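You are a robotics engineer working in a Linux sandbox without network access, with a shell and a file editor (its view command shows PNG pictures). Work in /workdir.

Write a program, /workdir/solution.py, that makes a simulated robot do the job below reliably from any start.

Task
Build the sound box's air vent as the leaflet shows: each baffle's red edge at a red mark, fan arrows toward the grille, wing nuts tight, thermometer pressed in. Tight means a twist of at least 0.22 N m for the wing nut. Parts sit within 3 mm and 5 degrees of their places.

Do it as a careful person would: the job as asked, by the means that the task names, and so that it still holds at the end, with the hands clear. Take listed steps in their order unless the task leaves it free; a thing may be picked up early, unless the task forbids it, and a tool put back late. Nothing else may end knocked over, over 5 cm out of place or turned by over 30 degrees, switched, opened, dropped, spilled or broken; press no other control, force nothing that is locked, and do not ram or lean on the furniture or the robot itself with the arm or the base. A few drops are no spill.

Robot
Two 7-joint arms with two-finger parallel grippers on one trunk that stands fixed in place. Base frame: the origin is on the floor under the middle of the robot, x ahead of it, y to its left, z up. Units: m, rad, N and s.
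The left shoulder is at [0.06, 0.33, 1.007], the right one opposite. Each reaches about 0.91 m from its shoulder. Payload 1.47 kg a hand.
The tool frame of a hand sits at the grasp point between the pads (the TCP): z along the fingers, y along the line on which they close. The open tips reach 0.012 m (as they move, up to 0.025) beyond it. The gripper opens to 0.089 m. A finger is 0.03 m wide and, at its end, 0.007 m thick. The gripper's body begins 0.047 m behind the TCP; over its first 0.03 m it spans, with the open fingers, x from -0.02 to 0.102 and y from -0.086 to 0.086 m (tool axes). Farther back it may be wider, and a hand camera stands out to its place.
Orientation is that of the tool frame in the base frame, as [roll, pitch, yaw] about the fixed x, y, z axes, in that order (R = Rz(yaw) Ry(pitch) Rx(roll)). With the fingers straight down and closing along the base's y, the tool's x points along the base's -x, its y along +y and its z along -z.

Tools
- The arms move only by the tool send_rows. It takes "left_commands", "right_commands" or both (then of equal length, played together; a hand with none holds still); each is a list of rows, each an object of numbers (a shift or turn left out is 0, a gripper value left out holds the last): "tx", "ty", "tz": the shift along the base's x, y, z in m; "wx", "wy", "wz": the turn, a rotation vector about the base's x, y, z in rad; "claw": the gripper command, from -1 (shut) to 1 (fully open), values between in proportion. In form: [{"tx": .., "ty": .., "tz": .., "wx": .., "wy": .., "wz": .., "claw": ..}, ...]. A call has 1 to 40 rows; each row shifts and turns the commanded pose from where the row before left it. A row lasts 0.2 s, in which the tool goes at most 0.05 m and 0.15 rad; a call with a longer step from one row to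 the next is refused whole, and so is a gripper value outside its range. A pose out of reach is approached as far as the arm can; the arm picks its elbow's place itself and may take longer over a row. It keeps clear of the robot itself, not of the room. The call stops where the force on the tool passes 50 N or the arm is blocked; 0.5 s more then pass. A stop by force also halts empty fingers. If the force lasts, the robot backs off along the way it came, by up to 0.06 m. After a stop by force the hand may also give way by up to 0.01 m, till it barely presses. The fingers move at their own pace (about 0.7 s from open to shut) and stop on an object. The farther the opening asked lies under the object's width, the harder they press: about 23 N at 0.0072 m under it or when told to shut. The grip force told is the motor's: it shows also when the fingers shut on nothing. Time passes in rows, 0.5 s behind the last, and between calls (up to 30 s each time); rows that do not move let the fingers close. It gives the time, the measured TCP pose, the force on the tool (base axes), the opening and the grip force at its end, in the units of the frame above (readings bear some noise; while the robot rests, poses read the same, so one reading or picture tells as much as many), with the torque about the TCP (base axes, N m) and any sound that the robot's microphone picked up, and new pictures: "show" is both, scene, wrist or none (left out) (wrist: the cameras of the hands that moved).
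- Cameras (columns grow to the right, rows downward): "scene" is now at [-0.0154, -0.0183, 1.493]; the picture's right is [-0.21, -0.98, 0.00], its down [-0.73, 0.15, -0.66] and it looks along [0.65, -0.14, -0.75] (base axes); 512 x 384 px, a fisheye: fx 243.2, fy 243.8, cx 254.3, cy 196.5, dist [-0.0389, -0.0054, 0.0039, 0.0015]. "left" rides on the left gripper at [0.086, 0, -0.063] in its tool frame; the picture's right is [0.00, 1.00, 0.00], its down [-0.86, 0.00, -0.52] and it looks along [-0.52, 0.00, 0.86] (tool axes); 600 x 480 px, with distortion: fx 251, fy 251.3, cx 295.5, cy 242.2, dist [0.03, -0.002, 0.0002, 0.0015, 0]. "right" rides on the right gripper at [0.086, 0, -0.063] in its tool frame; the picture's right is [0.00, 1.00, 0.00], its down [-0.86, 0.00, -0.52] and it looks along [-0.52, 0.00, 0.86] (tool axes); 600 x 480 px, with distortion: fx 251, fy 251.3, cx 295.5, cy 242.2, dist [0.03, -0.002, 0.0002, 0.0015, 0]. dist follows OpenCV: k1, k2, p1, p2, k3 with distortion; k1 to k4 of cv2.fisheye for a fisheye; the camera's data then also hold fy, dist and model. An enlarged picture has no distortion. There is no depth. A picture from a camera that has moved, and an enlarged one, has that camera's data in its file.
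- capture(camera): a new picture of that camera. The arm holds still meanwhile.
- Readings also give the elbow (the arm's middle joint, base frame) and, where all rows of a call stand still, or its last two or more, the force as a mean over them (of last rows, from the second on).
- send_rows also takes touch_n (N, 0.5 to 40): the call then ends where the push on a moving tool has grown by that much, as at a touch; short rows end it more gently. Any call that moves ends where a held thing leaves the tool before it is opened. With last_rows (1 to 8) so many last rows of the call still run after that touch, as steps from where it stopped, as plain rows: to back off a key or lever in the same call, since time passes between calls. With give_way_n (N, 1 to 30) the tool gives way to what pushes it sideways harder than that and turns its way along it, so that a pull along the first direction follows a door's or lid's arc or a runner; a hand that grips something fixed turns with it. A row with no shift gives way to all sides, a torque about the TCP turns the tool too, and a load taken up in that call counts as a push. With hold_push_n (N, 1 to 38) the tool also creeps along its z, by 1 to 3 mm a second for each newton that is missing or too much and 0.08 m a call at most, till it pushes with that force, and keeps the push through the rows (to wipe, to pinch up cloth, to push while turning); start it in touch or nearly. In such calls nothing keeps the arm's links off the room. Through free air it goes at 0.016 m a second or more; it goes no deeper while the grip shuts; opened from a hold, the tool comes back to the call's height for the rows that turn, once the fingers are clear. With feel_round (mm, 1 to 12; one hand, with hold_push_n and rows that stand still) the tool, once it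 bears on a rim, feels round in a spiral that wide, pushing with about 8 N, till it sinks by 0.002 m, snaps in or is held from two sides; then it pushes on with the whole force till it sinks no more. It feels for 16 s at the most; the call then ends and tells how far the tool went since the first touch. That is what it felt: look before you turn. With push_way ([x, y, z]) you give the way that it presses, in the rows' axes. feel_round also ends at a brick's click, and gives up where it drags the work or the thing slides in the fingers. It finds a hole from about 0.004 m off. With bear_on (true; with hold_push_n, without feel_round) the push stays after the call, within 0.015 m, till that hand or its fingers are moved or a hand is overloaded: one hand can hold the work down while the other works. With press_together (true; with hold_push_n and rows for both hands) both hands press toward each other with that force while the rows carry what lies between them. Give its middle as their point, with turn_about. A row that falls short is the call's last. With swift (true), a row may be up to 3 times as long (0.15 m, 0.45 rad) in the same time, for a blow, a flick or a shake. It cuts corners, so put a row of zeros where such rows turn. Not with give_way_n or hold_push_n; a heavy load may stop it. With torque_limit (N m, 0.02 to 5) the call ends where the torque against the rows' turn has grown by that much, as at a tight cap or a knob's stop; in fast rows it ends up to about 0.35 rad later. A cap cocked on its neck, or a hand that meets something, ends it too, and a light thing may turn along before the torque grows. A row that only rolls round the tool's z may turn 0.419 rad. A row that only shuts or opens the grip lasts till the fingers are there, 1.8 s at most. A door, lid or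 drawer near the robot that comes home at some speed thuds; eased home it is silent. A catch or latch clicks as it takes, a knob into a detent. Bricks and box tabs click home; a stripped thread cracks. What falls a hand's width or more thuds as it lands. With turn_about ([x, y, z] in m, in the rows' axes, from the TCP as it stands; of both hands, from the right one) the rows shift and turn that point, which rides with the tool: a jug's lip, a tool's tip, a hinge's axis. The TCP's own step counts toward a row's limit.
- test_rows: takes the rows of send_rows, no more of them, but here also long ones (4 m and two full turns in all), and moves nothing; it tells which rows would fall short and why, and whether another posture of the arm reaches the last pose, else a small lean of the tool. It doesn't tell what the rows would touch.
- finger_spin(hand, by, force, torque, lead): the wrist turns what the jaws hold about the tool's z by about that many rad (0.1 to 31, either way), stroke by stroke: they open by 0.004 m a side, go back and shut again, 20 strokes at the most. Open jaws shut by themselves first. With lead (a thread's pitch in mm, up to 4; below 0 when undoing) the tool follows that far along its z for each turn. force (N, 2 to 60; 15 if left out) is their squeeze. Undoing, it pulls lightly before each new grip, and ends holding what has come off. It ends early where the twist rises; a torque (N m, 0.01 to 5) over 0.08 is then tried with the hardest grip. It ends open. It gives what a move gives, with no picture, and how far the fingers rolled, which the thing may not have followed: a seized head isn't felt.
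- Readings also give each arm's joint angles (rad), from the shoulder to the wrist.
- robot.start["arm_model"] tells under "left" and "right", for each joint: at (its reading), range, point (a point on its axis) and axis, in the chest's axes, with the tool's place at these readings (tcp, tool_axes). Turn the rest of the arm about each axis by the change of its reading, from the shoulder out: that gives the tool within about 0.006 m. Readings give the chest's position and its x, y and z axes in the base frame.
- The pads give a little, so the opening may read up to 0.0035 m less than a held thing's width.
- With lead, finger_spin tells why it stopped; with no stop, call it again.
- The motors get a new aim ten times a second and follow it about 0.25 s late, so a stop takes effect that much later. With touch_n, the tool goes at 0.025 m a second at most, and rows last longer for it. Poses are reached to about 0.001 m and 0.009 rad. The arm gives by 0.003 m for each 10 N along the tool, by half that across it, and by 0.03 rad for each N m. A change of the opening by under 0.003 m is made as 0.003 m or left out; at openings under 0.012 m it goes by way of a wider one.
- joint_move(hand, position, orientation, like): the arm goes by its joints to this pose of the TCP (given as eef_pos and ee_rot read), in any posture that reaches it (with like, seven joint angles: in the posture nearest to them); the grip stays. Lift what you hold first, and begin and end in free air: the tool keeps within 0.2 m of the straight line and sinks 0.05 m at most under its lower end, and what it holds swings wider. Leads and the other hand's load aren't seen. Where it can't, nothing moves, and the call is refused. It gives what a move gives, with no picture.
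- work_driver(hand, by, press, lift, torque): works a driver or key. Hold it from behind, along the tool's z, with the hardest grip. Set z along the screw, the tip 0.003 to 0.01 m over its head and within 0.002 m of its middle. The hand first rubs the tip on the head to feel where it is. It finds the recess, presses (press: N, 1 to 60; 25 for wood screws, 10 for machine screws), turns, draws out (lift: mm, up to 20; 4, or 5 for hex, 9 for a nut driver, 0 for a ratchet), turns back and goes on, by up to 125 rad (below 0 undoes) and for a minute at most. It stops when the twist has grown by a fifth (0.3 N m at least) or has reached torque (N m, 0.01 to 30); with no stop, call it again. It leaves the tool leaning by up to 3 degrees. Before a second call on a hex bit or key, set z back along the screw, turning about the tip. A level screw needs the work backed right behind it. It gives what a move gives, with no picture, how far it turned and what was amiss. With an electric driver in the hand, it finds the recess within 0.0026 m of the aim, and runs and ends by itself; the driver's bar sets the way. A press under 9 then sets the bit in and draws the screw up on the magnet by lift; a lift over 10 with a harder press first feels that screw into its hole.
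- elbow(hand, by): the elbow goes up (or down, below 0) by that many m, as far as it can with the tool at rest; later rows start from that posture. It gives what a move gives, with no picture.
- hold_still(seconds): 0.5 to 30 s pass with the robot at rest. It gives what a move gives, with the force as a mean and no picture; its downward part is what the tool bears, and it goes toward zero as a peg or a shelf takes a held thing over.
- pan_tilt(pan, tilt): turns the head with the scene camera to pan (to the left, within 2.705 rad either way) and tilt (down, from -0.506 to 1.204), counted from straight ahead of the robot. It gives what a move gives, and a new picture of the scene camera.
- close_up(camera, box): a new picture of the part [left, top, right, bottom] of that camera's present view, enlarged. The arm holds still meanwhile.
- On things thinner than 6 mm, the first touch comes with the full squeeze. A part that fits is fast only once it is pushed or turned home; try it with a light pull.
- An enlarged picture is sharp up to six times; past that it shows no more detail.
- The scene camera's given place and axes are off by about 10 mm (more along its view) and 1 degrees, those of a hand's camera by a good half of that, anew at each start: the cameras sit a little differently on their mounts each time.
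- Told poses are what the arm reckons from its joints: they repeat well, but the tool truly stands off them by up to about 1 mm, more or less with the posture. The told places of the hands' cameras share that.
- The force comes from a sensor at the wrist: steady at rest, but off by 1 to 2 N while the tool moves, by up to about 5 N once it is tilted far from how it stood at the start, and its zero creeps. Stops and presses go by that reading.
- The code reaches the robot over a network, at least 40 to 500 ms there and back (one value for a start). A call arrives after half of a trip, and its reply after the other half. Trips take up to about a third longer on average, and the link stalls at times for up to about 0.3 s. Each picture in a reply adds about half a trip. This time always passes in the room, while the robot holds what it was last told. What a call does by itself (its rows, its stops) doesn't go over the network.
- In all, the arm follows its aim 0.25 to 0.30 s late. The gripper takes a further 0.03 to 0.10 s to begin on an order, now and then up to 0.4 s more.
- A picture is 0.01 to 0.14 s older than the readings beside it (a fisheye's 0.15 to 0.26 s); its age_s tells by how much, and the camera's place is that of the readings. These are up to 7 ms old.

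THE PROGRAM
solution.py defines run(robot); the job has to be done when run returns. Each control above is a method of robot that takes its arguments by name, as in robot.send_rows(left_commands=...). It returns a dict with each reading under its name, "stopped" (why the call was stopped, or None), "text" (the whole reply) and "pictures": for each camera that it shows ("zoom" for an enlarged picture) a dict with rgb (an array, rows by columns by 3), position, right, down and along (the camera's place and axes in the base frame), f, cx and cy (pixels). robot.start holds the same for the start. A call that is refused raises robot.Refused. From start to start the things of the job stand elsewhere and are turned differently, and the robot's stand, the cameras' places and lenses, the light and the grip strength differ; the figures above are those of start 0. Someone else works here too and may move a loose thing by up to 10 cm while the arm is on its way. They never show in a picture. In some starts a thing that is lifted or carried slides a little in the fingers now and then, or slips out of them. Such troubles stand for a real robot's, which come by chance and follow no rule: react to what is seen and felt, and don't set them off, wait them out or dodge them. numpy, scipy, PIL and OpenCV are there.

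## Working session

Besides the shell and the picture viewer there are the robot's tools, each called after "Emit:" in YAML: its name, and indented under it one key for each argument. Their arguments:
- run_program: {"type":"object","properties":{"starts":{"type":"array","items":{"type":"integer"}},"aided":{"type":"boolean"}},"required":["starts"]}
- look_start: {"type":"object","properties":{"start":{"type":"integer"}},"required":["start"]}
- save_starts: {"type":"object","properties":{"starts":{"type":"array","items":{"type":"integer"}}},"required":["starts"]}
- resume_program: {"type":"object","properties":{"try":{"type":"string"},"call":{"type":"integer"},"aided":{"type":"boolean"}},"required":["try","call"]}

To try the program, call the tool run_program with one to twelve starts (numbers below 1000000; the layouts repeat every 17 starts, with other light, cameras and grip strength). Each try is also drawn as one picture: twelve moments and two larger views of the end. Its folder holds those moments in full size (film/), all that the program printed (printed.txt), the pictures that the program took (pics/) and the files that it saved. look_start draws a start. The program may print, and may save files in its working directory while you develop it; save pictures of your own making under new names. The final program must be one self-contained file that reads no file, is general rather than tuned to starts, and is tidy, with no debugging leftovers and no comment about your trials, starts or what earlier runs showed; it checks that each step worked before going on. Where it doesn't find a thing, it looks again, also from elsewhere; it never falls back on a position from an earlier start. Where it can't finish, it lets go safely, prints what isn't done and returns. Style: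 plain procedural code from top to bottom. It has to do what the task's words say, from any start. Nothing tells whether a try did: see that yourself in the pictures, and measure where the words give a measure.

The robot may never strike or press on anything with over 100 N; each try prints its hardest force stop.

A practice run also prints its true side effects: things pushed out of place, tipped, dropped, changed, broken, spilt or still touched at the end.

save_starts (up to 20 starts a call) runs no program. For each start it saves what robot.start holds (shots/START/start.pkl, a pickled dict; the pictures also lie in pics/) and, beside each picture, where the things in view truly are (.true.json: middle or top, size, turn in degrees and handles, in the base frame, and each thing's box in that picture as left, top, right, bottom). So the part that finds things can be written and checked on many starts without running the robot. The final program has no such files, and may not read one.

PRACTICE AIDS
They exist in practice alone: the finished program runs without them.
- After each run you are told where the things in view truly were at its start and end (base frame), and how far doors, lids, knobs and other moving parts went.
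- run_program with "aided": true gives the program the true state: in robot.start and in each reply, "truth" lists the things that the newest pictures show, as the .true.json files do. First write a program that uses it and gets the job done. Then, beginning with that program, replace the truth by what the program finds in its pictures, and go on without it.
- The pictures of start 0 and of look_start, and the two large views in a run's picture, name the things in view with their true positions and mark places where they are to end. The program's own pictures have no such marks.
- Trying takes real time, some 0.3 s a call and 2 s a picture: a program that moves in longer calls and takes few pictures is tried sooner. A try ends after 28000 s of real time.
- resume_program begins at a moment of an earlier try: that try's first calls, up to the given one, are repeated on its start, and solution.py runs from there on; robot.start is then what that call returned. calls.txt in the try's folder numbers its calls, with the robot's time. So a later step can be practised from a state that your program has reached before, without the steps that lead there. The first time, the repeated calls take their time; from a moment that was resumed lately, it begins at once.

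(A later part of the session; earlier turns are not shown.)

```bash
cd /workdir && cat dev/p2_shapes.py dev/p3_see.py
```

```text
# ---------------------------------------------------------------- the things' shapes, in mm

SLOTS = {"filter": -136, "fan": 108, "grille": 149}
RED_MARKS = ((-88, 1), (8, 1), (-40, -1), (56, -1))    # place along the duct and wall, in the leaflet's order
STUDS = (-187, 187)
THERMOMETER_HOLE = 80
PLATES = {"baffle": (18, 47), "filter": (14, 47), "grille": (6, 47), "fan": (25, 46)}    # thickness, half side
SHAPES = {}


def kind(name):
    return name.rstrip(" 0123456789")


def shape(name):
    """Solids, upright rods, edges (point, tangent, two normals) and patches (point, normal, area, colour)."""
    if kind(name) not in SHAPES:
        parts = {"solids": [], "screens": [], "rods": [], "edges": [], "patches": []}
        draw(kind(name), parts)
        made = {"solids": np.array(parts["solids"], float) * MM,
                "screens": np.array(parts["screens"], float).reshape(-1, 2, 3) * MM,
                "rods": np.array(parts["rods"], float).reshape(-1, 3) * MM,
                "edges": np.array(parts["edges"], float) * ([MM] * 3 + [1] * 9),
                "patches": np.array(parts["patches"], float) * ([MM] * 3 + [1] * 3 + [MM * MM, 1])}
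        made["hull"] = np.concatenate([box_outline(low, high) for low, high in made["solids"]])
        made["middle"] = (made["hull"].min(0) + made["hull"].max(0)) / 2
        made["radius"] = np.linalg.norm(made["hull"] - made["middle"], axis=1).max()
        SHAPES[kind(name)] = made
    return SHAPES[kind(name)]


def box_outline(low, high):
    return np.array(list(itertools.product(*[np.linspace(a, b, int((b - a) / 0.04) + 2) for a, b in zip(low, high)])))


def spread(low, high, pitch):
    count = max(1, int(round((high - low) / pitch)))
    return low + (np.arange(count) + 0.5) * (high - low) / count


def add_line(parts, a, b, normal, other=None, pitch=4.0, trim=0.5):
    a, b = np.array(a, float), np.array(b, float)
    for s in spread(trim, np.linalg.norm(b - a) - trim, pitch):
        parts["edges"].append(np.r_[a + s * unit(b - a), unit(b - a), normal, normal if other is None else other])


def add_ring(parts, x, z, radius, facing, rim, count=16):
    for a in spread(0, 2 * np.pi, 2 * np.pi / count):
        out, face = np.array([np.cos(a), np.sin(a), 0]), facing * UP
        parts["edges"].append(np.r_[[x, 0, z] + radius * out, np.cross(UP, out), face, out if rim else face])


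def add_patch(parts, low, high, normal, colour, pitch=8.0):
    grid = list(itertools.product(*[spread(min(a, b), max(a, b), pitch) for a, b in zip(low, high)]))
    area = np.prod([abs(b - a) for a, b in zip(low, high) if a != b]) / len(grid)
    parts["patches"] += [np.r_[p, normal, area, list(COLOURS).index(colour)] for p in grid]


def add_box(parts, low, high, colour=None, trim=3.0, pitch=4.0, solid=True):
    """A box that hides what is behind it; with a colour, its faces count too."""
    ends, axes = np.array([low, high], float), np.eye(3)
    parts["screens"].append(ends)
    if solid:
        parts["solids"].append(ends)
    for i, j, k in ((0, 1, 2), (1, 2, 0), (2, 0, 1)):
        length = ends[1, k] - ends[0, k]
        for s, t in itertools.product((0, 1), (0, 1)):
            a = ends[0].copy()
            a[i], a[j] = ends[s, i], ends[t, j]
            if length > 3 * trim:
                add_line(parts, a, a + length * axes[k], (2 * s - 1) * axes[i], (2 * t - 1) * axes[j], pitch, trim)
        for s in (0, 1) if colour else ():
            face = ends.copy()
            face[:, k] = ends[s, k]
            add_patch(parts, face[0], face[1], (2 * s - 1) * axes[k], colour, 2.5 * pitch)


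def add_plate(parts, thick, half, colour, corner=3.0):
    """The rim of a square plate with round corners; x is its normal."""
    t, (X, Y, Z) = thick / 2, np.eye(3)
    parts["screens"] += [[[-t, -a, -b], [t, a, b]] for a, b in ((half, half - corner), (half - corner, half))]
    for out, along in ((Y, Z), (Z, -Y), (-Y, -Z), (-Z, Y)):
        a, b = half * (out - along), half * (out + along)
        add_patch(parts, a - t * X, b + t * X, out, colour, 4.0 + thick / 8)
        for s in (1, -1):
            add_line(parts, a + s * t * X, b + s * t * X, out, s * X, 3.0, corner + 1)
        for angle in spread(0, np.pi / 2, np.pi / 8):
            n = [np.cos(angle + d) * out + np.sin(angle + d) * along for d in (0, -np.pi / 16, np.pi / 16)]
            p = (half - corner) * (out + along) + corner * n[0]
            add_line(parts, p - t * X, p + t * X, 0.5 * n[1], 0.5 * n[2], (thick - 2) / 5, 1.0)


def add_frame(parts, x, half, window, colour, filling):
    """Both faces of a square frame."""
    X = np.eye(3)[0]
    for s, e in itertools.product((1, -1), (1, -1)):
        add_patch(parts, [s * x, -half, e * window], [s * x, half, e * half], s * X, colour)
        add_patch(parts, [s * x, e * window, -window], [s * x, e * half, window], s * X, colour)
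        if filling:
            add_patch(parts, [s * x, 0, -window], [s * x, e * window, window], s * X, filling, 12.0)
            add_line(parts, [s * x, -window, e * window], [s * x, window, e * window], s * X)
            add_line(parts, [s * x, e * window, -window], [s * x, e * window, window], s * X)


def add_rod(parts, low, high, radius, colour):
    parts["rods"].append([low, high, radius])
    parts["solids"].append([[-radius, -radius, low], [radius, radius, high]])
    for a, z in itertools.product(spread(0, 2 * np.pi, np.pi / 6), spread(low, high, 5.0)) if colour else ():
        out = np.array([np.cos(a), np.sin(a), 0])
        area = radius * np.pi / 6 * (high - low) / len(spread(low, high, 5.0))
        parts["patches"].append(np.r_[radius * out + z * UP, out, area, list(COLOURS).index(colour)])


def draw(what, parts):
    """The duct's x points to its outlet and its y to its near wall; a baffle's y to its red edge."""
    X, Y, Z = np.eye(3)
    if what == "duct":
        parts["solids"].append([[-197, -57, 0], [197, 57, 9]])
        for s in (1, -1):
            wall, bar = sorted((48 * s, 57 * s)), sorted((177 * s, 197 * s))
            blocks = [[[-197, wall[0], 0], [197, wall[1], 105]], [[bar[0], -48, 93], [bar[1], 48, 105]]]
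            parts["screens"] += blocks
            parts["solids"] += blocks + [[[187 * s - 3, -3, 105], [187 * s + 3, 3, 120]],
                                         [[-150, 45 * s - 3, 9], [159, 45 * s + 3, 103]]]
            add_line(parts, [-197, 57 * s, 105], [197, 57 * s, 105], Z, pitch=6)
            add_line(parts, [-177, 48 * s, 105], [177, 48 * s, 105], Z, pitch=8)
            add_line(parts, [197 * s, -57, 105], [197 * s, 57, 105], Z)
            add_line(parts, [177 * s, -48, 105], [177 * s, 48, 105], Z, pitch=6)
            for e in (1, -1):
                add_line(parts, [197 * e, 57 * s, 0], [197 * e, 57 * s, 105], 0.5 * e * X, 0.5 * s * Y, 6, 3)
            add_patch(parts, [-197, 57 * s, 0], [197, 57 * s, 105], s * Y, "wood", 18)
            add_patch(parts, [-197, 48 * s, 105], [197, 57 * s, 105], Z, "wood", 16)
            add_patch(parts, [177 * s, -48, 105], [197 * s, 48, 105], Z, "wood", 16)
        for x, s in RED_MARKS:
            add_patch(parts, [x - 10, 48 * s, 105], [x + 10, 57 * s, 105], Z, "red", 5)
            for e in (10, -10):
                add_line(parts, [x + e, 48 * s, 105], [x + e, 57 * s, 105], Z, pitch=1.2, trim=1)
    elif what in ("lid", "closed duct"):
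        top = 9 if what == "lid" else 114
        add_box(parts, [-35, -9, top], [35, 9, top + 24], trim=99)
        add_box(parts, [-197, -57, 0], [197, 57, top], trim=999)
        add_patch(parts, [-197, -57, top], [197, 57, top], Z, "wood", 12)
        add_ring(parts, THERMOMETER_HOLE, top, 5.15, 1, False, 24)
        for s in (1, -1):
            add_line(parts, [-197, 57 * s, top], [197, 57 * s, top], Z, pitch=5, trim=3)
            add_line(parts, [197 * s, -57, top], [197 * s, 57, top], Z, trim=3)
            if what == "lid":
                add_ring(parts, 187 * s, top, 3.65, 1, False)
            else:
                add_patch(parts, [-197, 57 * s, 0], [197, 57 * s, top], s * Y, "wood", 18)
    elif what == "stud":
        add_rod(parts, -5.5, -1, 3.0, "steel")
        add_ring(parts, 0, 0, 2.0, 1, False, 24)
    elif what == "baffle":
        parts["solids"] += [[[-3, -47, -47], [3, 47, 47]], [[-9, -39.5, -43], [9, 5.5, 43]]]
        add_plate(parts, 6, 47, "wood")
        parts["patches"] = [np.r_[p[:7], list(COLOURS).index("red")] if abs(p[2]) > 46.9 and 8.5 < p[1] < 43.8 else p
                            for p in parts["patches"]]
        parts["screens"].append([[-9, -39.5, -43], [9, 5.5, 43]])
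        for s, e in itertools.product((1, -1), (1, -1)):
            add_patch(parts, [9 * s, -39.5, 0], [9 * s, 5.5, 43 * e], s * X, "black", 11)
            add_patch(parts, [3 * s, -39.5, 43 * e], [9 * s, 5.5, 43 * e], e * Z, "black")
            add_patch(parts, [3 * s, 8.5, 38 * e], [3 * s, 43.8, 47 * e], s * X, "red")
            add_line(parts, [3 * s, 8.5, 38 * e], [3 * s, 38.5, 38 * e], s * X)
            y = 26.15 + 17.65 * s
            add_line(parts, [-3, y, 47 * e], [3, y, 47 * e], e * Z, pitch=0.8, trim=1)
    elif what in ("filter", "grille"):
        t = PLATES[what][0] / 2
        colour, filling = ("white", "blue") if what == "filter" else ("green", None)
        parts["solids"].append([[-t, -47, -47], [t, 47, 47]])
        add_plate(parts, 2 * t, 47, colour)
        add_frame(parts, t, 47, 38, colour, filling)
    elif what == "fan":
        parts["solids"].append([[-12.5, -46, -46], [12.5, 46, 46]])
        add_plate(parts, 25, 46, "black", 4.0)
        add_frame(parts, 12.5, 46, 30, "black", None)
    elif what == "wing nut":
        add_rod(parts, 0, 10, 6.0, None)
        parts["solids"] = [[[-7, -7, 0], [7, 7, 10]], [[-19, -1.5, 6], [19, 1.5, 19]]]
        add_ring(parts, 0, 10, 6.0, 1, False, 24)
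        add_ring(parts, 0, 10, 3.25, 1, False)
        for a in spread(0, 2 * np.pi, np.pi / 6):
            x, y = 4.6 * np.cos(a), 4.6 * np.sin(a)
            add_patch(parts, [x - 1.3, y - 1.3, 10], [x + 1.3, y + 1.3, 10], Z, "steel")
        for s, e in itertools.product((1, -1), (1.5, -1.5)):
            add_line(parts, [6.5 * s, e, 11.5], [11.5 * s, e, 18.3], unit([-s, 0, 0.75]), pitch=1.5)
            add_line(parts, [12 * s, e, 19], [17.5 * s, e, 18.7], Z, pitch=0.7)
            add_patch(parts, [11 * s, 0, 19], [18 * s, e, 19], Z, "steel", 2.0)
    elif what == "thermometer":
        add_rod(parts, -6, 6, 21.0, "steel")
        add_rod(parts, -10, -6, 9.5, "black")
        add_rod(parts, -14, -10, 5.3, "black")
        add_rod(parts, -69, -18, 1.75, "steel")
        add_ring(parts, 0, 5.6, 20.8, 1, True, 40)
        add_ring(parts, 0, -5.6, 20.8, -1, True, 40)
        add_ring(parts, 0, -10, 9.4, -1, True, 16)
        add_ring(parts, 0, -18, 3.4, -1, True, 12)
        parts["screens"] += [[[-a, -b, -5], [a, b, 5]] for a, b in ((20, 5), (17.5, 11), (14.6, 14.6), (11, 17.5), (5, 20))]
        for x, y, s in itertools.product(spread(-21, 21, 5), spread(-21, 21, 5), (1, -1)):
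            colour = "black" if s < 0 and np.hypot(x, y) < 9.5 else "steel"
            if np.hypot(x, y) < 20.5:
                add_patch(parts, [x - 2.6, y - 2.6, 6 * s], [x + 2.6, y + 2.6, 6 * s], s * Z, colour)
    elif what == "rack":
        add_box(parts, [-100, -60, 0], [100, 60, 22], "brown", 5)
    elif what == "nut holder":
        add_box(parts, [-90, -30, 0], [90, 30, 60], "brown", 5)
    elif what == "leaflet":
        add_box(parts, [-210, -148, -20], [210, 148, 0], trim=999)
        add_patch(parts, [-210, -148, 0], [210, 148, 0], Z, "white", 16)
        for s in (1, -1):
            add_line(parts, [-210, 148 * s, 0], [210, 148 * s, 0], Z, pitch=12)
            add_line(parts, [210 * s, -148, 0], [210 * s, 148, 0], Z, pitch=12)


# ---------------------------------------------------------------- pictures

def told_pose(picture):
    T = shift(*picture["position"])
    T[:3, :3] = Rotation.from_matrix(np.array([picture["right"], picture["down"], picture["along"]]).T).as_matrix()
    return T


def eye(view):
    return view["carrier"] @ MOUNT[view["camera"]]


def project(view, points):
    local = carry(inverse(eye(view)), points)
    return view["f"] * local[..., :2] / np.maximum(local[..., 2:], 1e-3) + [view["cx"], view["cy"]]


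def arms_now():
    return {hand: (tool(hand), opening(hand), joints(hand)) for hand in HANDS}


def close_view(camera, points):
    """An enlarged picture of the space that the points take up."""
    lens = LENS[camera]
    size, centre = np.array(lens["rgb"].shape[1::-1]), np.array([lens["cx"], lens["cy"]])
    if camera in HANDS:
        spots = project(dict(lens, camera=camera, carrier=tool(camera)), points)
    else:
        rays = unit(carry(inverse(told_pose(lens) @ MOUNT[camera]), points))
        spots = centre + lens["f"] * unit(rays[:, :2]) * np.arccos(rays[:, 2:])
    spots = np.clip(spots, 0, size)
    half = np.minimum(np.maximum(np.ptp(spots, axis=0) / 2, 40), size / 2)
    middle = np.clip((spots.min(0) + spots.max(0)) / 2, half, size - half)
    picture = call("close_up", camera=camera, box=[int(v) for v in np.r_[middle - half, middle + half]])["pictures"]["zoom"]
    return dict(picture, camera=camera, carrier=tool(camera) if camera in HANDS else told_pose(picture), arms=arms_now())


def head_view():
    """The whole work place in one sharp picture, put together from enlarged ones."""
    lens = LENS["scene"] = call("pan_tilt", pan=-0.12, tilt=0.85)["pictures"]["scene"]
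    f, cx, cy = 900.0, 850.0, 400.0
    rgb = np.zeros((1020, 1700, 3), np.uint8)
    for row, column in itertools.product((0, 1), (0, -1, 1)):
        angles = np.array([0.48 * column - 0.25, 0.42 * row - 0.40, 0.48 * column + 0.25, 0.42 * row + 0.08])
        box = lens["f"] * angles + [lens["cx"], lens["cy"]] * 2
        piece = call("close_up", camera="scene", box=[int(v) for v in box])["pictures"]["zoom"]
        k = f / piece["f"]
        onto = np.array([[k, 0, cx - k * piece["cx"]], [0, k, cy - k * piece["cy"]]])
        covered = cv2.warpAffine(np.ones(piece["rgb"].shape[:2], np.float32), onto, rgb.shape[1::-1]) > 0.999
        laid = cv2.warpAffine(piece["rgb"], onto, rgb.shape[1::-1])
        filled = rgb.any(2)
        both = covered & filled
        exposure = np.median((rgb[both] + 0.5) / (laid[both] + 0.5), 0) if both.any() else 1.0
        rgb[covered & ~filled] = np.clip(laid[covered & ~filled] * exposure, 1, 255)
    return {"rgb": rgb, "f": f, "cx": cx, "cy": cy, "camera": "scene", "carrier": told_pose(piece), "arms": arms_now()}


def around(name, margin, T=None):
    """The corners of a thing's bounding box, grown by a margin."""
    hull = shape(name)["hull"]
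    corners = np.array(list(itertools.product(*zip(hull.min(0) - margin, hull.max(0) + margin))))
    return carry(PLACE[name] if T is None else T, corners)


def square(point, half):
    return point + half * np.array([[1, 0, 0], [-1, 0, 0], [0, 1, 0], [0, -1, 0]])


def middle_of(name):
    return carry(PLACE[name], shape(name)["middle"][None])[0]


def aim_camera(hand, target, distance, side=0.0, lean=0.0, skip=()):
    """Takes the hand to where its camera looks down on a point, with the camera near one side of the hand."""
    outward = heading(target - shoulder(hand))
    options = list(itertools.product((0, -40, 40, -80, 80), (0, 12, 24, 36, 48), (0, -25, 25, -60, 60), (1, 1.2, 1.5)))
    options.sort(key=lambda o: abs(o[0]) / 4 + abs(o[1] - lean) + abs(o[2]) + 60 * o[3])
    for bearing, slant, roll, scale in options:
        T = (shift(*target) @ turn("z", outward + bearing) @ turn("y", -slant)
             @ pointing_down(side + roll - bearing - 90) @ shift(z=-distance * scale) @ turn("x", -12.0)
             @ inverse(MOUNT[hand]))
        found = posture_for(hand, [T], joints(hand)) if stretch_needed(hand, T) < STRETCH - 0.01 else None
        if found and strain(found[0]) < 1.2 and clearance(*arm_balls(hand, found[0]))[0] > 0.04:
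            try:
                return travel(hand, found[0])
            except Trouble:
                continue
    raise Trouble("the %s hand finds no place to look from" % hand)
```

```bash
cd /workdir && cat dev/p4_edges.py dev/p5_colours.py
```

```text
# ---------------------------------------------------------------- fitting a shape to the edges in pictures

def behind(boxes, T, points, origin, margin):
    """Which points are hidden from an origin by boxes that stand at T."""
    points, origin = ((points - T[:3, 3]) @ T[:3, :3]).T[:, None], (origin - T[:3, 3]) @ T[:3, :3]
    low, high = ((ends.T[..., None] - points) / (origin[:, None, None] - points + 1e-9)
                 for ends in (boxes[:, 0] - margin, boxes[:, 1] + margin))
    enter, leave = np.minimum(low, high).max(0), np.maximum(low, high).min(0)
    return ((enter < leave) & (leave > 0) & (enter < 1)).any(0)


def finger_boxes(width):
    half, tip = width / 2 / MM, fingertip(width) / MM
    boxes = np.array([[[-15, half, tip - 38], [15, half + 7, tip]], [[-9, half, tip - 38], [9, half + 13, tip - 9]],
                      [[-17, half + 1, -60], [17, half + 28, tip - 34]], [[-30, 0, -110], [30, half + 45, -42]]])
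    return np.sort(np.r_[boxes, boxes * [1, -1, 1]], axis=1) * MM


def behind_arms(view, points, margin):
    origin, hidden = eye(view)[:3, 3], np.zeros(len(points), bool)
    for hand, (pose, width, q) in view["arms"].items():
        hidden |= behind(finger_boxes(width), pose, points, origin, margin)
        if hand != view["camera"]:
            _, centres, radii = forward(hand, q)
            palm, sizes = hand_balls(width)
            centres = np.r_[centres[0], carry(pose, palm[sizes > 0.018])] - origin
            along = np.clip(unit(points - origin) @ centres.T, 0, np.linalg.norm(points - origin, axis=1)[:, None])
            squared = np.sum(centres ** 2, 1) + along ** 2 - 2 * along * (unit(points - origin) @ centres.T)
            hidden |= np.any(squared < (np.r_[radii, sizes[sizes > 0.018]] + margin) ** 2, 1)
    return hidden


def in_sight(name, T, view, points):
    """Which of a thing's points lie in the picture with nothing known in front of them."""
    origin, points = eye(view)[:3, 3], carry(T, points)
    spots = project(view, points)
    seen = np.all((spots > 4) & (spots < np.array(view["rgb"].shape[1::-1]) - 5), 1)
    for other, place in dict(PLACE, **{name: T}).items():
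        seen[seen] = ~behind(shape(other)["screens"], place, points[seen], origin, -0.3 * MM)
    seen[seen] = ~behind_arms(view, points[seen], 0.6 * MM)
    return seen


def outline(name, T, view):
    """The points of a thing's edges that a picture should show, and the edges' normals in the picture."""
    origin = carry(inverse(T), eye(view)[None, :3, 3])[0]
    edges = shape(name)["edges"]
    a, b = (np.sum((origin - edges[:, :3]) * edges[:, k:k + 3], 1) for k in (6, 9))
    sharp = np.linalg.norm(edges[:, 6:9], axis=1) > 0.9
    lines = [edges[(a * b < 0) | (sharp & (a > 0)), :6]]
    for (low, high, radius), side in itertools.product(shape(name)["rods"], (1, -1)):
        if np.hypot(*origin[:2]) > 1.2 * radius:
            angle = np.arctan2(origin[1], origin[0]) + side * np.arccos(radius / np.hypot(*origin[:2]))
            lines.append([[radius * np.cos(angle), radius * np.sin(angle), z, 0, 0, 1] for z in spread(low, high, min(2.5 * MM, (high - low) / 6))])
    lines = np.concatenate(lines)
    lines = lines[in_sight(name, T, view, lines[:, :3])]
    run = unit(project(view, carry(T, lines[:, :3] + 0.1 * MM * lines[:, 3:])) - project(view, carry(T, lines[:, :3])))
    return lines[:, :3], run[:, ::-1] * [1, -1]


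def across(view, T, points, normals):
    """Where edge points fall in the picture, counted along the edges' normals."""
    return np.sum(project(view, carry(T, points)) * normals, -1)


def tolerance(view, T, points):
    """By how many pixels a true edge may miss its place in the shape."""
    return np.hypot(0.5, 0.25 * MM * view["f"] / carry(inverse(eye(view)) @ T, points)[:, 2])


def edge_strength(view, T, points, normals, reach):
    """How clearly the picture shows an edge of the right direction, pixel by pixel to both sides of each point."""
    if "slopes" not in view:
        smooth = cv2.GaussianBlur(np.log(view["rgb"].astype(np.float32) + 20.0), (0, 0), 1.0)
        smooth -= 0.5 * smooth.mean(2, keepdims=True)
        view["slopes"] = [cv2.Sobel(smooth, -1, k, 1 - k, scale=0.125) for k in (1, 0)]
    run = normals[:, None, ::-1] * [1, -1]
    line = project(view, carry(T, points))[:, None] + np.arange(-reach, reach + 1)[:, None] * normals[:, None]
    dx, dy = (np.mean([cv2.remap(slope, (line + k * run).astype(np.float32), None, cv2.INTER_LINEAR)
                       for k in (-2, 0, 2)], 0) for slope in view["slopes"])
    nx, ny = normals.T[:, :, None, None]
    return np.maximum(np.linalg.norm(dx * nx + dy * ny, axis=2) - 1.5 * np.linalg.norm(dx * ny - dy * nx, axis=2), 0)


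def peaks_of(strength):
    """The worth (0 to 1) of each peak of edge strength, and its offset from the middle to a part of a pixel."""
    before, here, after = strength[:, :-2], strength[:, 1:-1], strength[:, 2:]
    worth = ((here > before) & (here >= after)) * here ** 2 / (here ** 2 + 0.008 ** 2 + 0.01 * here)
    part = 0.5 * (after - before) / np.maximum(2 * here - before - after, 1e-9)
    return worth, np.arange(here.shape[1]) - here.shape[1] // 2 + np.clip(part, -0.5, 0.5)


def matches(name, T, view, slack):
    """Edge points, their normals, where the nearest clear edges lie, their worth and their tolerance."""
    points, normals = outline(name, T, view)
    if not len(points):
        return points, normals, np.zeros(0), np.zeros(0), np.zeros(0)
    sigma = tolerance(view, T, points)
    worth, offset = peaks_of(edge_strength(view, T, points, normals, int(2.5 * slack * sigma.max()) + 2))
    best = np.arange(len(points)), np.argmax(worth * np.exp(-0.5 * (offset / (slack * sigma[:, None])) ** 2), 1)
    return points, normals, across(view, T, points, normals) + offset[best], worth[best], sigma


def play(mm, degrees, frame=np.eye(4)):
    """The likely steps by which a pose may be off: shifts along and turns about a frame's axes."""
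    sizes = np.r_[np.broadcast_to(mm, 3) * MM, np.radians(np.broadcast_to(degrees, 3))]
    return (sizes[:, None] * np.kron(np.eye(2), frame[:3, :3].T))[sizes > 0]


def snap(name, T, views, steps):
    """The mix of steps with which most of a thing's edges fall on edges of the pictures."""
    lines = []
    for view in views:
        points, normals = outline(name, T, view)
        if len(points):
            rate = (across(view, nudge(T, 0.01 * steps), points, normals) - across(view, T, points, normals)) / 0.01
            scale = np.linalg.norm(rate, axis=0).mean()
            worth, _ = peaks_of(edge_strength(view, T, points, normals, int(min(4 * scale + 6, 200))))
            lines.append((rate, scale, tolerance(view, T, points).mean(), worth))
    chance = np.random.default_rng(0)
    best = np.zeros((1, len(steps)))
    for scatter in (1.3, 0.5, 0.25, 0.12, 0.06, 0.03):
        mixes = np.r_[best, best[np.arange(1500) % len(best)] + scatter * chance.normal(size=(1500, len(steps)))]
        score = -0.5 * np.sum(mixes ** 2, 1)
        for rate, scale, sigma, worth in lines:
            width = max(sigma, 0.15 * scatter * scale)
            wide = np.max([np.roll(worth, k, 1) * np.exp(-0.5 * (k / width) ** 2)
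                           for k in range(-int(2 * width + 1), int(2 * width + 2))], 0)
            wide[:, [0, -1]] = 0
            index = np.clip(mixes @ rate + worth.shape[1] / 2, 0, worth.shape[1] - 1).astype(int)
            score += wide[np.arange(len(wide)), index].sum(1)
        best = mixes[np.argsort(-score)[:int(4 + 30 * scatter)]]
    return best[0]


def fit(name, T, views, steps):
    """The pose near T at which a thing's edges fit the pictures, and the share of them that do."""
    mix, share = snap(name, T, views, steps), 0.0
    for slack in (3.0, 2.0, 1.5, 1.2):
        pose = nudge(T, mix @ steps)
        normal, pull, hits = np.eye(len(steps)), -mix, []
        for view in views:
            points, normals, found, worth, sigma = matches(name, pose, view, slack)
            here = across(view, pose, points, normals)
            rate = (across(view, nudge(T, mix @ steps + 0.01 * steps), points, normals) - here) / (0.01 * sigma)
            miss = (found - here) / sigma
            weight = 0.3 * worth / (1 + (miss / slack) ** 2) ** 2
            normal, pull = normal + (rate * weight) @ rate.T, pull + rate @ (weight * miss)
            hits += list((worth > 0.25) & (np.abs(miss) < 2.0))
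        mix = mix + np.linalg.solve(normal, pull)
        share = np.sum(hits) / max(len(hits), 20)
    return nudge(T, mix @ steps), share


def anchor(view, name):
    """Corrects a picture's viewpoint a little, so that it shows a thing where that is known to be."""
    seen, share = fit(name, PLACE[name], [view], play((2.5, 2.5, 1.5), (0.15, 0.15, 0.4)))
    view["carrier"] = PLACE[name] @ inverse(seen) @ view["carrier"]
    return share > 0.6


def mount_misses(x, hand, mount, duct, views, found):
    MOUNT[hand], PLACE["duct"] = nudge(mount, x[:6] @ play(5, 0.5)), nudge(duct, x[6:] @ play((20, 20, 0), (0, 0, 2)))
    misses = [(across(view, PLACE["duct"], points, normals) - at) * np.sqrt(worth) / sigma
              for view, (points, normals, at, worth, sigma) in zip(views, found)]
    return np.concatenate(misses + [x])


def fit_mount(hand, views, poses):
    """Finds how a hand's camera sits on it from the duct's poses in its pictures. Tells whether all agree."""
    mount, duct = MOUNT[hand], PLACE["duct"]
    x = np.zeros(9)
    for slack in (1.5, 3.0, 2.0):
        found = [matches("duct", T, view, slack) for T, view in zip(poses, views)]
        x = least_squares(mount_misses, x, args=(hand, mount, duct, views, found), loss="soft_l1").x
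        mount_misses(x, hand, mount, duct, views, found)
        poses = [PLACE["duct"]] * len(views)
    agree = min(fit("duct", PLACE["duct"], [view], play(0.2, 0.03))[1] for view in views) > 0.8
    if not agree:
        MOUNT[hand], PLACE["duct"] = mount, duct
    return agree


# ---------------------------------------------------------------- finding a shape by its colours

COLOURS = {    # ranges of warmth, tint and light, as logarithms and counted from the table top's
    "table": ((-0.10, 0.10), (-0.06, 0.06), (-0.9, 0.4)),
    "wood": ((0.52, 1.20), (-0.22, -0.05), (-0.5, 1.2)),
    "brown": ((0.48, 0.78), (-0.06, 0.08), (-1.6, -0.05)),
    "red": ((1.00, 2.20), (0.55, 1.40), (-1.6, 0.2)),
    "orange": ((1.15, 2.60), (-0.45, 0.35), (-1.4, 0.4)),
    "green": ((-0.15, 0.45), (-1.30, -0.35), (-1.5, 0.5)),
    "blue": ((-0.80, -0.25), (-0.20, 0.05), (-1.4, 0.3)),
    "white": ((0.24, 0.46), (-0.09, 0.04), (0.0, 1.3)),
    "black": ((0.16, 0.44), (-0.10, 0.14), (-3.5, -0.25)),
    "steel": ((0.11, 0.44), (-0.06, 0.06), (-0.9, 1.4))}
TABLE_COLOUR = {}    # camera -> warmth, tint and light of the table top in its last picture
TABLE_RIM = []       # the corners of the table top


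def colour_maps(view):
    """How well each pixel has each colour, from 0 to 1."""
    if "colours" not in view:
        red, green, blue = cv2.split(np.log(cv2.GaussianBlur(view["rgb"].astype(np.float32), (0, 0), 1.0) + 4.0))
        looks = np.dstack([red - blue, red + blue - 2 * green, green])
        if view["camera"] in TABLE_COLOUR:
            table = np.all(np.abs(looks - TABLE_COLOUR[view["camera"]]) < [0.09, 0.06, 1.2], 2)
        else:
            table = (looks[..., 0] < min(-0.08, np.percentile(looks[..., 0], 2) + 0.12)) & (green > 3.7)
        if table.mean() > 0.01 or view["camera"] not in TABLE_COLOUR:
            TABLE_COLOUR[view["camera"]] = np.median(looks[table], 0)
        looks -= TABLE_COLOUR[view["camera"]]
        maps = np.ones((len(COLOURS),) + green.shape, np.float32)
        for layer, ranges in zip(maps, COLOURS.values()):
            for values, (low, high), soft in zip(cv2.split(looks), ranges, (0.08, 0.06, 0.3)):
                layer *= np.clip(0.7 + np.minimum(values - low, high - values) / soft, 0, 1)
        black = maps[list(COLOURS).index("black")]
        black[(looks[..., 2] < -1.1) & (looks[..., 0] < 0.44) & (np.abs(looks[..., 1]) < 0.25)] = 1.0
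        maps[:, [0, -1]] = maps[:, :, [0, -1]] = 0.4
        view["colours"] = maps
    return view["colours"]


def colour_map(view, colour):
    return colour_maps(view)[list(COLOURS).index(colour)]


def pixel_of(view, points):
    spots = np.clip(project(view, points) + 0.5, 0, np.array(view["rgb"].shape[1::-1]) - 1).astype(int)
    return spots[..., 1], spots[..., 0]


def on_level(view, spots, z):
    """The points at height z that pixels show."""
    rays = np.c_[(spots - [view["cx"], view["cy"]]) / view["f"], np.ones(len(spots))] @ eye(view)[:3, :3].T
    return eye(view)[:3, 3] + rays * ((z - eye(view)[2, 3]) / np.minimum(rays[:, 2], -1e-3))[:, None]


def find_table(view):
    top = cv2.morphologyEx((colour_map(view, "table") > 0.6).astype(np.uint8), cv2.MORPH_OPEN, np.ones((15, 15)))
    _, labels, stats, _ = cv2.connectedComponentsWithStats(top)
    large = 1 + np.flatnonzero(stats[1:, 4] > 0.1 * stats[1:, 4].max())
    rim = cv2.convexHull(cv2.findNonZero(np.isin(labels, large).astype(np.uint8)))
    TABLE_RIM[:] = on_level(view, cv2.approxPolyDP(rim, 4, True)[:, 0], TABLE)


def inside_table(points):
    """How far points lie inside the table's rim."""
    rim = np.array(TABLE_RIM)
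    inward = unit(np.cross(np.roll(rim, -1, 0) - rim, UP))
    inward *= np.sign(np.sum((rim.mean(0) - rim) * inward, 1))[:, None]
    return (points @ inward.T - np.sum(rim * inward, 1)).min(-1)


def hull_mask(view, points, margin):
    mask = np.zeros(view["rgb"].shape[:2], np.uint8)
    corners = cv2.convexHull(project(view, points).astype(np.int32))
    cv2.fillConvexPoly(mask, corners, 1)
    return np.flatnonzero(cv2.polylines(mask, [corners], True, 1, 2 * margin))


def unclaimed_colours(name, view):
    """The colour maps, made undecided beside the table and where other known things account for them."""
    if "on table" not in view:
        rows, columns = view["rgb"].shape[:2]
        spots = np.stack(np.meshgrid(spread(0, columns, 6), spread(0, rows, 6)), 2)
        points = on_level(view, spots.reshape(-1, 2), TABLE)
        free = ((inside_table(points) > 5 * MM) & ~behind_arms(view, points, 5 * MM)).reshape(spots.shape[:2])
        maps = np.maximum(colour_maps(view), 0.25 * (1 - colour_map(view, "table")))
        view["on table"] = np.where(cv2.resize(free.astype(np.uint8), (columns, rows)), maps, np.float32(0.4))
    maps = view["on table"].copy()
    for other, T in PLACE.items():
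        if other != name and carry(inverse(eye(view)) @ T, shape(other)["hull"])[:, 2].min() > 0.02:
            mask = hull_mask(view, carry(T, shape(other)["hull"]), 12 if other == "leaflet" else 4)
            for colour, layer in enumerate(maps.reshape(len(maps), -1)):
                own = other in ("leaflet", "filter", "grille", "fan") or colour in shape(other)["patches"][:, 7]
                layer[mask] = np.clip(layer[mask], 0.35, 0.45 if own else 1.0)
    return maps


def colour_score(patches, poses, view, maps):
    """For each pose: how much of the picture has the colours that the patches ask for, and what share."""
    seen = (inverse(eye(view)) @ poses).astype(np.float32)
    patches = patches.astype(np.float32)
    x, y, z = (seen[:, k, :3] @ patches[:, :3].T + seen[:, k, 3:] for k in range(3))
    scale = np.float32(view["f"]) / np.maximum(z, 0.01)
    column = np.clip(x * scale + np.float32(view["cx"] + 0.5), 0, maps.shape[2] - 1).astype(np.int32)
    row = np.clip(y * scale + np.float32(view["cy"] + 0.5), 0, maps.shape[1] - 1).astype(np.int32)
    match = maps.take((patches[:, 7].astype(np.int32) * maps.shape[1] + row) * maps.shape[2] + column) - 0.5
    origin = inverse(seen)[:, :3, 3]
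    facing = origin @ patches[:, 3:6].T - np.sum(patches[:, :3] * patches[:, 3:6], 1)
    area = np.maximum(facing, 0) / np.linalg.norm(origin, axis=1, keepdims=True) * patches[:, 6]
    of_colour = (patches[:, 7:] == np.unique(patches[:, 7])).astype(np.float32)
    weight = np.sqrt(area @ of_colour + 1e-12)
    score = np.sum((area * match) @ of_colour / weight, 1)
    return score, 0.5 + score / (weight.sum(1) + 1e-9)


def colour_share(name, T, view):
    """The share of what should be seen of a thing that has the right colour; less where little is in sight."""
    patches, origin = shape(name)["patches"], carry(inverse(T), eye(view)[None, :3, 3])
    patches = patches[np.sum((origin - patches[:, :3]) * patches[:, 3:6], 1) > 0]
    seen = in_sight(name, T, view, patches[:, :3])
    if not seen.any():
        return 0.0
    return colour_score(patches[seen], T[None], view, colour_maps(view))[1][0] * min(1.0, 5 * seen.mean())


def colour_fit(patches, T, view, maps, steps):
    chance = np.random.default_rng(0)
    for scatter in (1.0, 0.7, 0.5, 0.3, 0.15):
        poses = np.r_[T[None], nudge(T, scatter * chance.normal(size=(120, len(steps))) @ steps)]
        T = poses[np.argmax(colour_score(patches, poses, view, maps)[0])]
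    return T


def guesses(patches, view, maps, stances):
    """Poses, in the given stances at any heading, that put some patch on a pixel of its colour."""
    chance, poses = np.random.default_rng(0), [np.zeros((0, 4, 4))]
    for colour in np.unique(patches[:, 7]):
        spots = np.argwhere(cv2.erode(maps[int(colour)], np.ones((2, 2))) > 0.6)[:, ::-1]
        spots = spots[inside_table(on_level(view, spots, stances[0, 2, 3] + patches[:, 2].mean())) > -0.03]
        if len(spots):
            T = turn("z", chance.uniform(0, 360, 20000)) @ chance.choice(stances, 20000)
            points = carry(T, chance.choice(patches[patches[:, 7] == colour, :3], 20000)[:, None])[:, 0]
            T[:, :3, 3] += on_level(view, chance.choice(spots, 20000), points[:, 2]) - points
            poses.append(T[inside_table(T[:, :3, 3]) > 0])
    return np.concatenate(poses)


def best_by_place(poses, scores, size, each):
    """Poses in the order of their scores, but only so many out of each square of the table."""
    poses = poses[np.argsort(-scores)]
    cell = np.floor(poses[:, :2, 3] / size) @ [1000, 1]
    keep = [np.flatnonzero(cell == k)[:each] for k in np.unique(cell)]
    return poses[np.sort(np.concatenate(keep))] if keep else poses


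def search(name, view, stances, tries=9, near=None):
    """The poses at which a picture may show a thing, each with its merit from 0 to 1, the best first."""
    patches, radius, maps = shape(name)["patches"], shape(name)["radius"], unclaimed_colours(name, view)
    poses = guesses(patches, view, maps, stances)
    if near is not None:
        poses = poses[np.linalg.norm(carry(poses - near, radius * np.eye(3)), axis=2).max(1) < 0.07]
    few = np.concatenate([np.random.default_rng(0).permutation(patches[patches[:, 7] == colour])[:24]
                          for colour in np.unique(patches[:, 7])])
    for some, keep in ((few, 4000), (patches, 1500)):
        poses = best_by_place(poses, colour_score(some, poses, view, maps)[0], 2 * radius, keep // 4)[:keep]
    size, found = np.clip(0.1 * radius / MM, 3, 12), []
    while len(poses) and len(found) < tries:
        T = colour_fit(patches, poses[0], view, maps, play((size, size, 0), (0, 0, 6)))
        T, share = fit(name, T, [view], play((size / 2, size / 2, 1), (0.3, 0.3, 5)))
        found.append((share * colour_share(name, T, view), T))
        if sum(apart(T, other, 0.0) < radius for _, other in found) > 3:
            poses = poses[np.linalg.norm((poses - poses[0])[:, :3, 3], axis=1) > radius]
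        else:
            poses = poses[np.linalg.norm(carry(poses - poses[0], radius * np.eye(3)), axis=2).max(1) > 0.3 * radius]
    return sorted(found, key=lambda item: -item[0])


def stances_of(name):
    """The ways in which a thing rests on the table or in its holder, apart from place and heading."""
    if kind(name) in PLATES:
        poses = [shift(z=(PLATES[kind(name)][1] + 3) * MM)]
    elif kind(name) == "wing nut":
        poses = [shift(z=0.06)]
    elif name == "thermometer":
        poses = shift(z=np.array([21.6, 21, 6, 76]) * MM) @ turn("x", np.array([72.7, 91, 180, 0]))
    elif name == "leaflet":
        poses = [shift(z=0.1365) @ turn("x", 60.0)]
    else:
        poses = [np.eye(4)]
    return shift(z=TABLE) @ np.array(poses)
```

```bash
cd /workdir && cat dev/p6_find.py dev/p7_grasp.py
```

```text
# ---------------------------------------------------------------- knowing where the things are

BAFFLES = ["baffle %d" % k for k in (1, 2, 3, 4)]
NUTS = ["wing nut 1", "wing nut 2"]
THINGS = (["duct", "leaflet", "lid", "nut holder", "rack 1", "rack 2"] + BAFFLES
          + ["filter", "grille", "fan", "thermometer"] + NUTS)


def note(name, T):
    """Keeps a thing's pose; the parts that are built in go with the duct."""
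    PLACE[name] = T
    if name in BUILT:
        BUILT[name] = inverse(PLACE["duct"]) @ T
    if name == "duct":
        PLACE.update({part: T @ local for part, local in BUILT.items() if part in PLACE})


def arrow_lead(T, view):
    """How far the barbs of the arrow on the fan's top lie ahead of the arrow's middle, along the fan's x."""
    x, y = np.meshgrid(spread(-15, 15, 0.5) * MM, spread(-12, 12, 0.5) * MM)
    points = carry(T, np.stack([x.ravel(), y.ravel(), np.full(x.size, 46 * MM)], 1))
    orange = colour_map(view, "orange")[pixel_of(view, points)].reshape(x.shape) + 1e-9
    return np.average(x, weights=orange * (y - np.average(y, weights=orange)) ** 2) - np.average(x, weights=orange)


def follow(name, view):
    """Looks for a thing near its known pose. Tells whether it is there."""
    T = PLACE[name]
    for _ in range(2):
        T, share = fit(name, T, [view], play((3, 3, 0.3), (0.2, 0.2, min(0.25 / shape(name)["radius"], 5))))
    merit = share * colour_share(name, T, view)
    if merit > 0.4:
        note(name, T @ turn("z", 180.0) if name == "fan" and arrow_lead(T, view) < 0 else T)
    return merit > 0.4


def take_stock(names, view):
    """Finds things anew in a picture. Gives those that it does not show."""
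    for least in (0.1, 0.4):
        for name in names:
            if least > 0.1 and name in PLACE and follow(name, view):
                continue
            PLACE.pop(name, None)
            for merit, T in search(name, view, stances_of(name))[:1]:
                if merit > least:
                    note(name, T)
    return [name for name in names if name not in PLACE]


def wide_view(hand, target, distance=0.28):
    park(OTHER[hand])
    aim_camera(hand, target, distance)
    return close_view(hand, square(target, distance / 2))


def survey():
    """Finds all things that are not built in: with the head, and what that misses with the hands' cameras."""
    for hand in HANDS:
        park(hand)
    view = head_view()
    loose = [name for name in THINGS if name not in BUILT and name not in [held for held, _ in HELD.values()]]
    lost = [name for name in loose if name in NUTS or name not in PLACE or not follow(name, view)]
    for name in lost:
        PLACE.pop(name, None)
    take_stock([name for name in lost if name not in NUTS], view)
    spots = [np.array([x, y, TABLE]) for y in (-0.55, -0.3, -0.05, 0.2, 0.45) for x in (0.8, 0.6, 0.4)]
    for spot in ([middle_of("nut holder")] if "nut holder" in PLACE else []) + spots:
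        lost = [name for name in lost if name not in PLACE and kind(name) not in ("leaflet", "rack", "nut holder")]
        if lost:
            take_stock(lost, wide_view("left" if spot[1] > 0 else "right", spot))


def duct_in(view):
    """The duct's pose as a camera shows it that is not calibrated yet."""
    found = []
    for _, T in search("duct", view, shift(z=TABLE + np.array([0.0, -0.015, 0.015])), 4, PLACE.get("duct")):
        for size in (1.0, 0.7, 0.3):
            T, share = fit("duct", T, [view], size * play((5, 5, 25 * apart(T, eye(view), 0.0)), 1.5, eye(view)))
        found.append((share * colour_share("duct", T, view), T))
    merit, T = max(found, key=lambda item: item[0], default=(0.0, None))
    if merit < 0.55:
        raise Trouble("the %s camera does not show the duct" % view["camera"])
    return T


def calibrate():
    """Measures on the duct how the three cameras sit on their mounts."""
    for hand in HANDS:
        park(hand)
    PLACE.clear()
    view = head_view()
    find_table(view)
    seen = duct_in(view)
    spot = on_level(view, project(view, carry(seen, 0.105 * UP[None])), TABLE + 0.105)[0]
    note("duct", shift(*spot[:2], TABLE) @ turn("z", heading(seen[:, 0])))
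    take_stock(["leaflet"], dict(view, carrier=PLACE["duct"] @ inverse(seen) @ view["carrier"]))
    for hand in HANDS[::-1]:
        target, views = middle_of("duct") + [0, 0.09 * SIDE[hand], 0.045], []
        for side, lean in ((130, 12), (40, 24), (-50, 0), (-140, 36)):
            aim_camera(hand, target, 0.27, side * SIDE[hand], lean)
            views.append(close_view(hand, square(target, 0.13)))
        park(hand)
        if not fit_mount(hand, views, [duct_in(one) for one in views]):
            raise Trouble("the %s camera's pictures of the duct do not agree" % hand)
    MOUNT["scene"] = inverse(view["carrier"]) @ PLACE["duct"] @ inverse(seen) @ eye(view)
    find_table(view)


# ---------------------------------------------------------------- choosing a grasp

APPROACH = 0.06
RETREAT = 0.04
LIFT = 0.03


def grasps_of(name):
    """The ways to hold a thing: tool poses in its frame, the width held, the jaws' room around it, and a drawback."""
    sides = pointing_down(np.array([90.0, -90.0]))
    if kind(name) in PLATES:
        thick, half = PLATES[kind(name)]
        places = ((-15, 0.0),) if kind(name) == "baffle" else ((0, 0.0), (-18, 0.4), (18, 0.4))
        return [(combine(shift(0, y * MM, (half - depth) * MM), turn("x", np.arange(-60, 61, 5)), sides, shift(z=-6 * MM)),
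                 thick * MM, 16 * MM, aside + shallow) for y, aside in places for depth, shallow in ((13, 0.0), (2, 0.2))]
    if name == "duct":
        return [(combine(shift(8 * MM, y * MM, 95 * MM), turn("z", 90.0), turn("x", np.arange(-20, 21, 10)), sides,
                         shift(z=-6 * MM)), 15 * MM, 20 * MM, 0.0) for y in (49.5, -49.5)]
    if name == "lid":
        tilts = np.arange(-30, 31, 5)
        low = shift(z=(11.5 + 15 * np.abs(np.sin(np.radians(tilts)))) * MM) @ turn("x", tilts)
        return [(combine(turn("z", 90.0), low, sides, shift(z=-25 * MM)), 18 * MM, 22 * MM, 0.0)]
    if kind(name) == "wing nut":
        tilts = np.arange(-40, 41, 10)
        low = shift(z=(12 + 6.5 * np.abs(np.tan(np.radians(tilts)))) * MM) @ turn("x", tilts)
        return [(combine(turn("z", 90.0), low, sides, shift(z=-24.5 * MM)), 3 * MM, 17 * MM, 0.0)]
    rolls = turn("z", np.arange(0, 360, 10))
    across = combine(rolls, turn("x", np.arange(0, 141, 10)), sides, shift(z=-16 * MM))
    faces = combine(rolls, turn("x", -90.0), turn("z", 90.0), sides, shift(z=-36 * MM))
    stem = combine(shift(z=-34 * MM), rolls, turn("x", np.arange(60, 131, 10)), sides, shift(z=-22 * MM))
    return [(across, 42 * MM, 12 * MM, 0.0), (faces, 12 * MM, 14 * MM, 0.5), (stem, 3.5 * MM, 14 * MM, 1.0)]


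def waypoints(at, back, lift):
    return [at, at @ shift(z=-back), shift(z=lift) @ at]


def grasp_cost(hand, name, T, grasps, width, back, lift):
    """How awkward each grasp is with the thing at T; endless where the hand does not reach or has no room."""
    at = T @ grasps
    stretch = np.max([stretch_needed(hand, poses) for poses in waypoints(at, back, lift)], 0)
    cost = (2.0 * (1 + at[:, 2, 2]) + 0.5 * np.maximum(-at[:, 2, 0], 0) + 12.0 * np.maximum(stretch - 0.58, 0)
            + np.where((stretch < STRETCH - 0.008) & (at[:, 2, 2] < -0.3), 0, np.inf))
    fine = np.isfinite(cost)
    if fine.any():
        points, radii = hand_balls(width)
        body = radii > 0.01
        radii = radii + 4 * MM * body
        gap = np.min([clearance(carry(poses, points), radii, [name]) for poses in waypoints(at[fine], back, lift)], 0)
        gap = np.minimum(gap, gap_to(name, T, carry(at[fine], points[body]), radii[body] - 4 * MM))
        cost[fine] += np.where(gap > 1.5 * MM, 60.0 * np.maximum(6 * MM - gap, 0), np.inf)
    return cost


def grasp_options(name, T, base, seats, lift, upright=False):
    """The ways to take a thing from T to one of the seats on a base, the likeliest first."""
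    options = []
    for hand, (grasps, width, room, drawback) in itertools.product(HANDS, grasps_of(name)):
        grasps = grasps[grasps[:, 2, 2] < -0.999] if upright else grasps
        first = drawback + grasp_cost(hand, name, T, grasps, width + room, APPROACH, LIFT)
        grasps, first = grasps[np.isfinite(first)], first[np.isfinite(first)]
        for seat in seats if len(grasps) else ():
            cost = first + grasp_cost(hand, name, pose_of(base) @ seat, grasps, width + 10 * MM, RETREAT, lift)
            options += [{"cost": c, "name": name, "from": T, "hand": hand, "grasp": grasp, "width": width, "room": room,
                         "base": base, "seat": seat, "lift": lift} for c, grasp in zip(cost, grasps) if np.isfinite(c)]
    return sorted(options, key=lambda plan: plan["cost"])


def best_option(options):
    """The option for which the arm has the easiest postures at both ends, or None."""
    best = None
    for plan in options[:80]:
        if best and plan["cost"] + 0.3 > best["cost"]:
            break
        ends = [posture_for(plan["hand"], waypoints(T @ plan["grasp"], back, lift)) for T, back, lift in
                ((plan["from"], APPROACH, LIFT), (pose_of(plan["base"]) @ plan["seat"], RETREAT, plan["lift"]))]
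        if all(ends) and (not best or plan["cost"] + ends[0][1] + ends[1][1] < best["cost"]):
            best = dict(plan, cost=plan["cost"] + ends[0][1] + ends[1][1])
    return best


def resting_places(name):
    """Where a thing can be put down to take it anew: on what, and its poses there."""
    for rack in ("rack 1", "rack 2"):
        if kind(name) in ("baffle", "grille") and rack in PLACE:
            local = inverse(PLACE[rack]) @ PLACE[name]
            if abs(local[0, 3]) < 0.1 and abs(local[1, 3]) < 0.02:
                return rack, combine(shift(local[0, 3], 0, 51 * MM), turn("z", [0.0, 180.0]))
    stance = shift(z=TABLE - shape(name)["hull"][:, 2].min())
    if name == "thermometer":
        stance = shift(z=TABLE + 21.8 * MM) @ turn("x", 78.0)
    spots = np.array(list(itertools.product(np.arange(0.3, 0.7, 0.02), np.arange(-0.4, 0.41, 0.04), [TABLE + 0.01])))
    room = np.minimum(clearance(spots[:, None], 0.06, [name, "table"]), inside_table(spots) - 0.06)
    spot = spots[np.argmax(room - 0.15 * np.linalg.norm(spots[:, :2] - [0.42, 0], axis=1))]
    return None, combine(shift(*spot[:2]), turn("z", np.arange(0, 360, 30)), stance)


def pose_of(base):
    return PLACE[base] if base else np.eye(4)


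def choose_route(names, seats, lift, upright):
    """A plan for one of the things: straight to a seat in the duct or, failing that, to a resting place."""
    plans = [best_option(grasp_options(name, PLACE[name], "duct", seats, lift, upright)) for name in names]
    for name in names if not any(plans) else ():
        base, rests = resting_places(name)
        options = grasp_options(name, PLACE[name], base, rests, LIFT)
        while options and sum(bool(plan) for plan in plans) < 4:
            seat = options[0]["seat"]
            plan = best_option([option for option in options if np.array_equal(option["seat"], seat)])
            options = [option for option in options if not np.array_equal(option["seat"], seat)]
            onward = plan and best_option(grasp_options(name, pose_of(base) @ seat, "duct", seats, lift, upright))
            plans.append(onward and dict(plan, cost=plan["cost"] + onward["cost"]))
    if not any(plans):
        raise Trouble("no hand can bring the %s to its place" % kind(names[0]))
    return min(filter(None, plans), key=lambda plan: plan["cost"])
```

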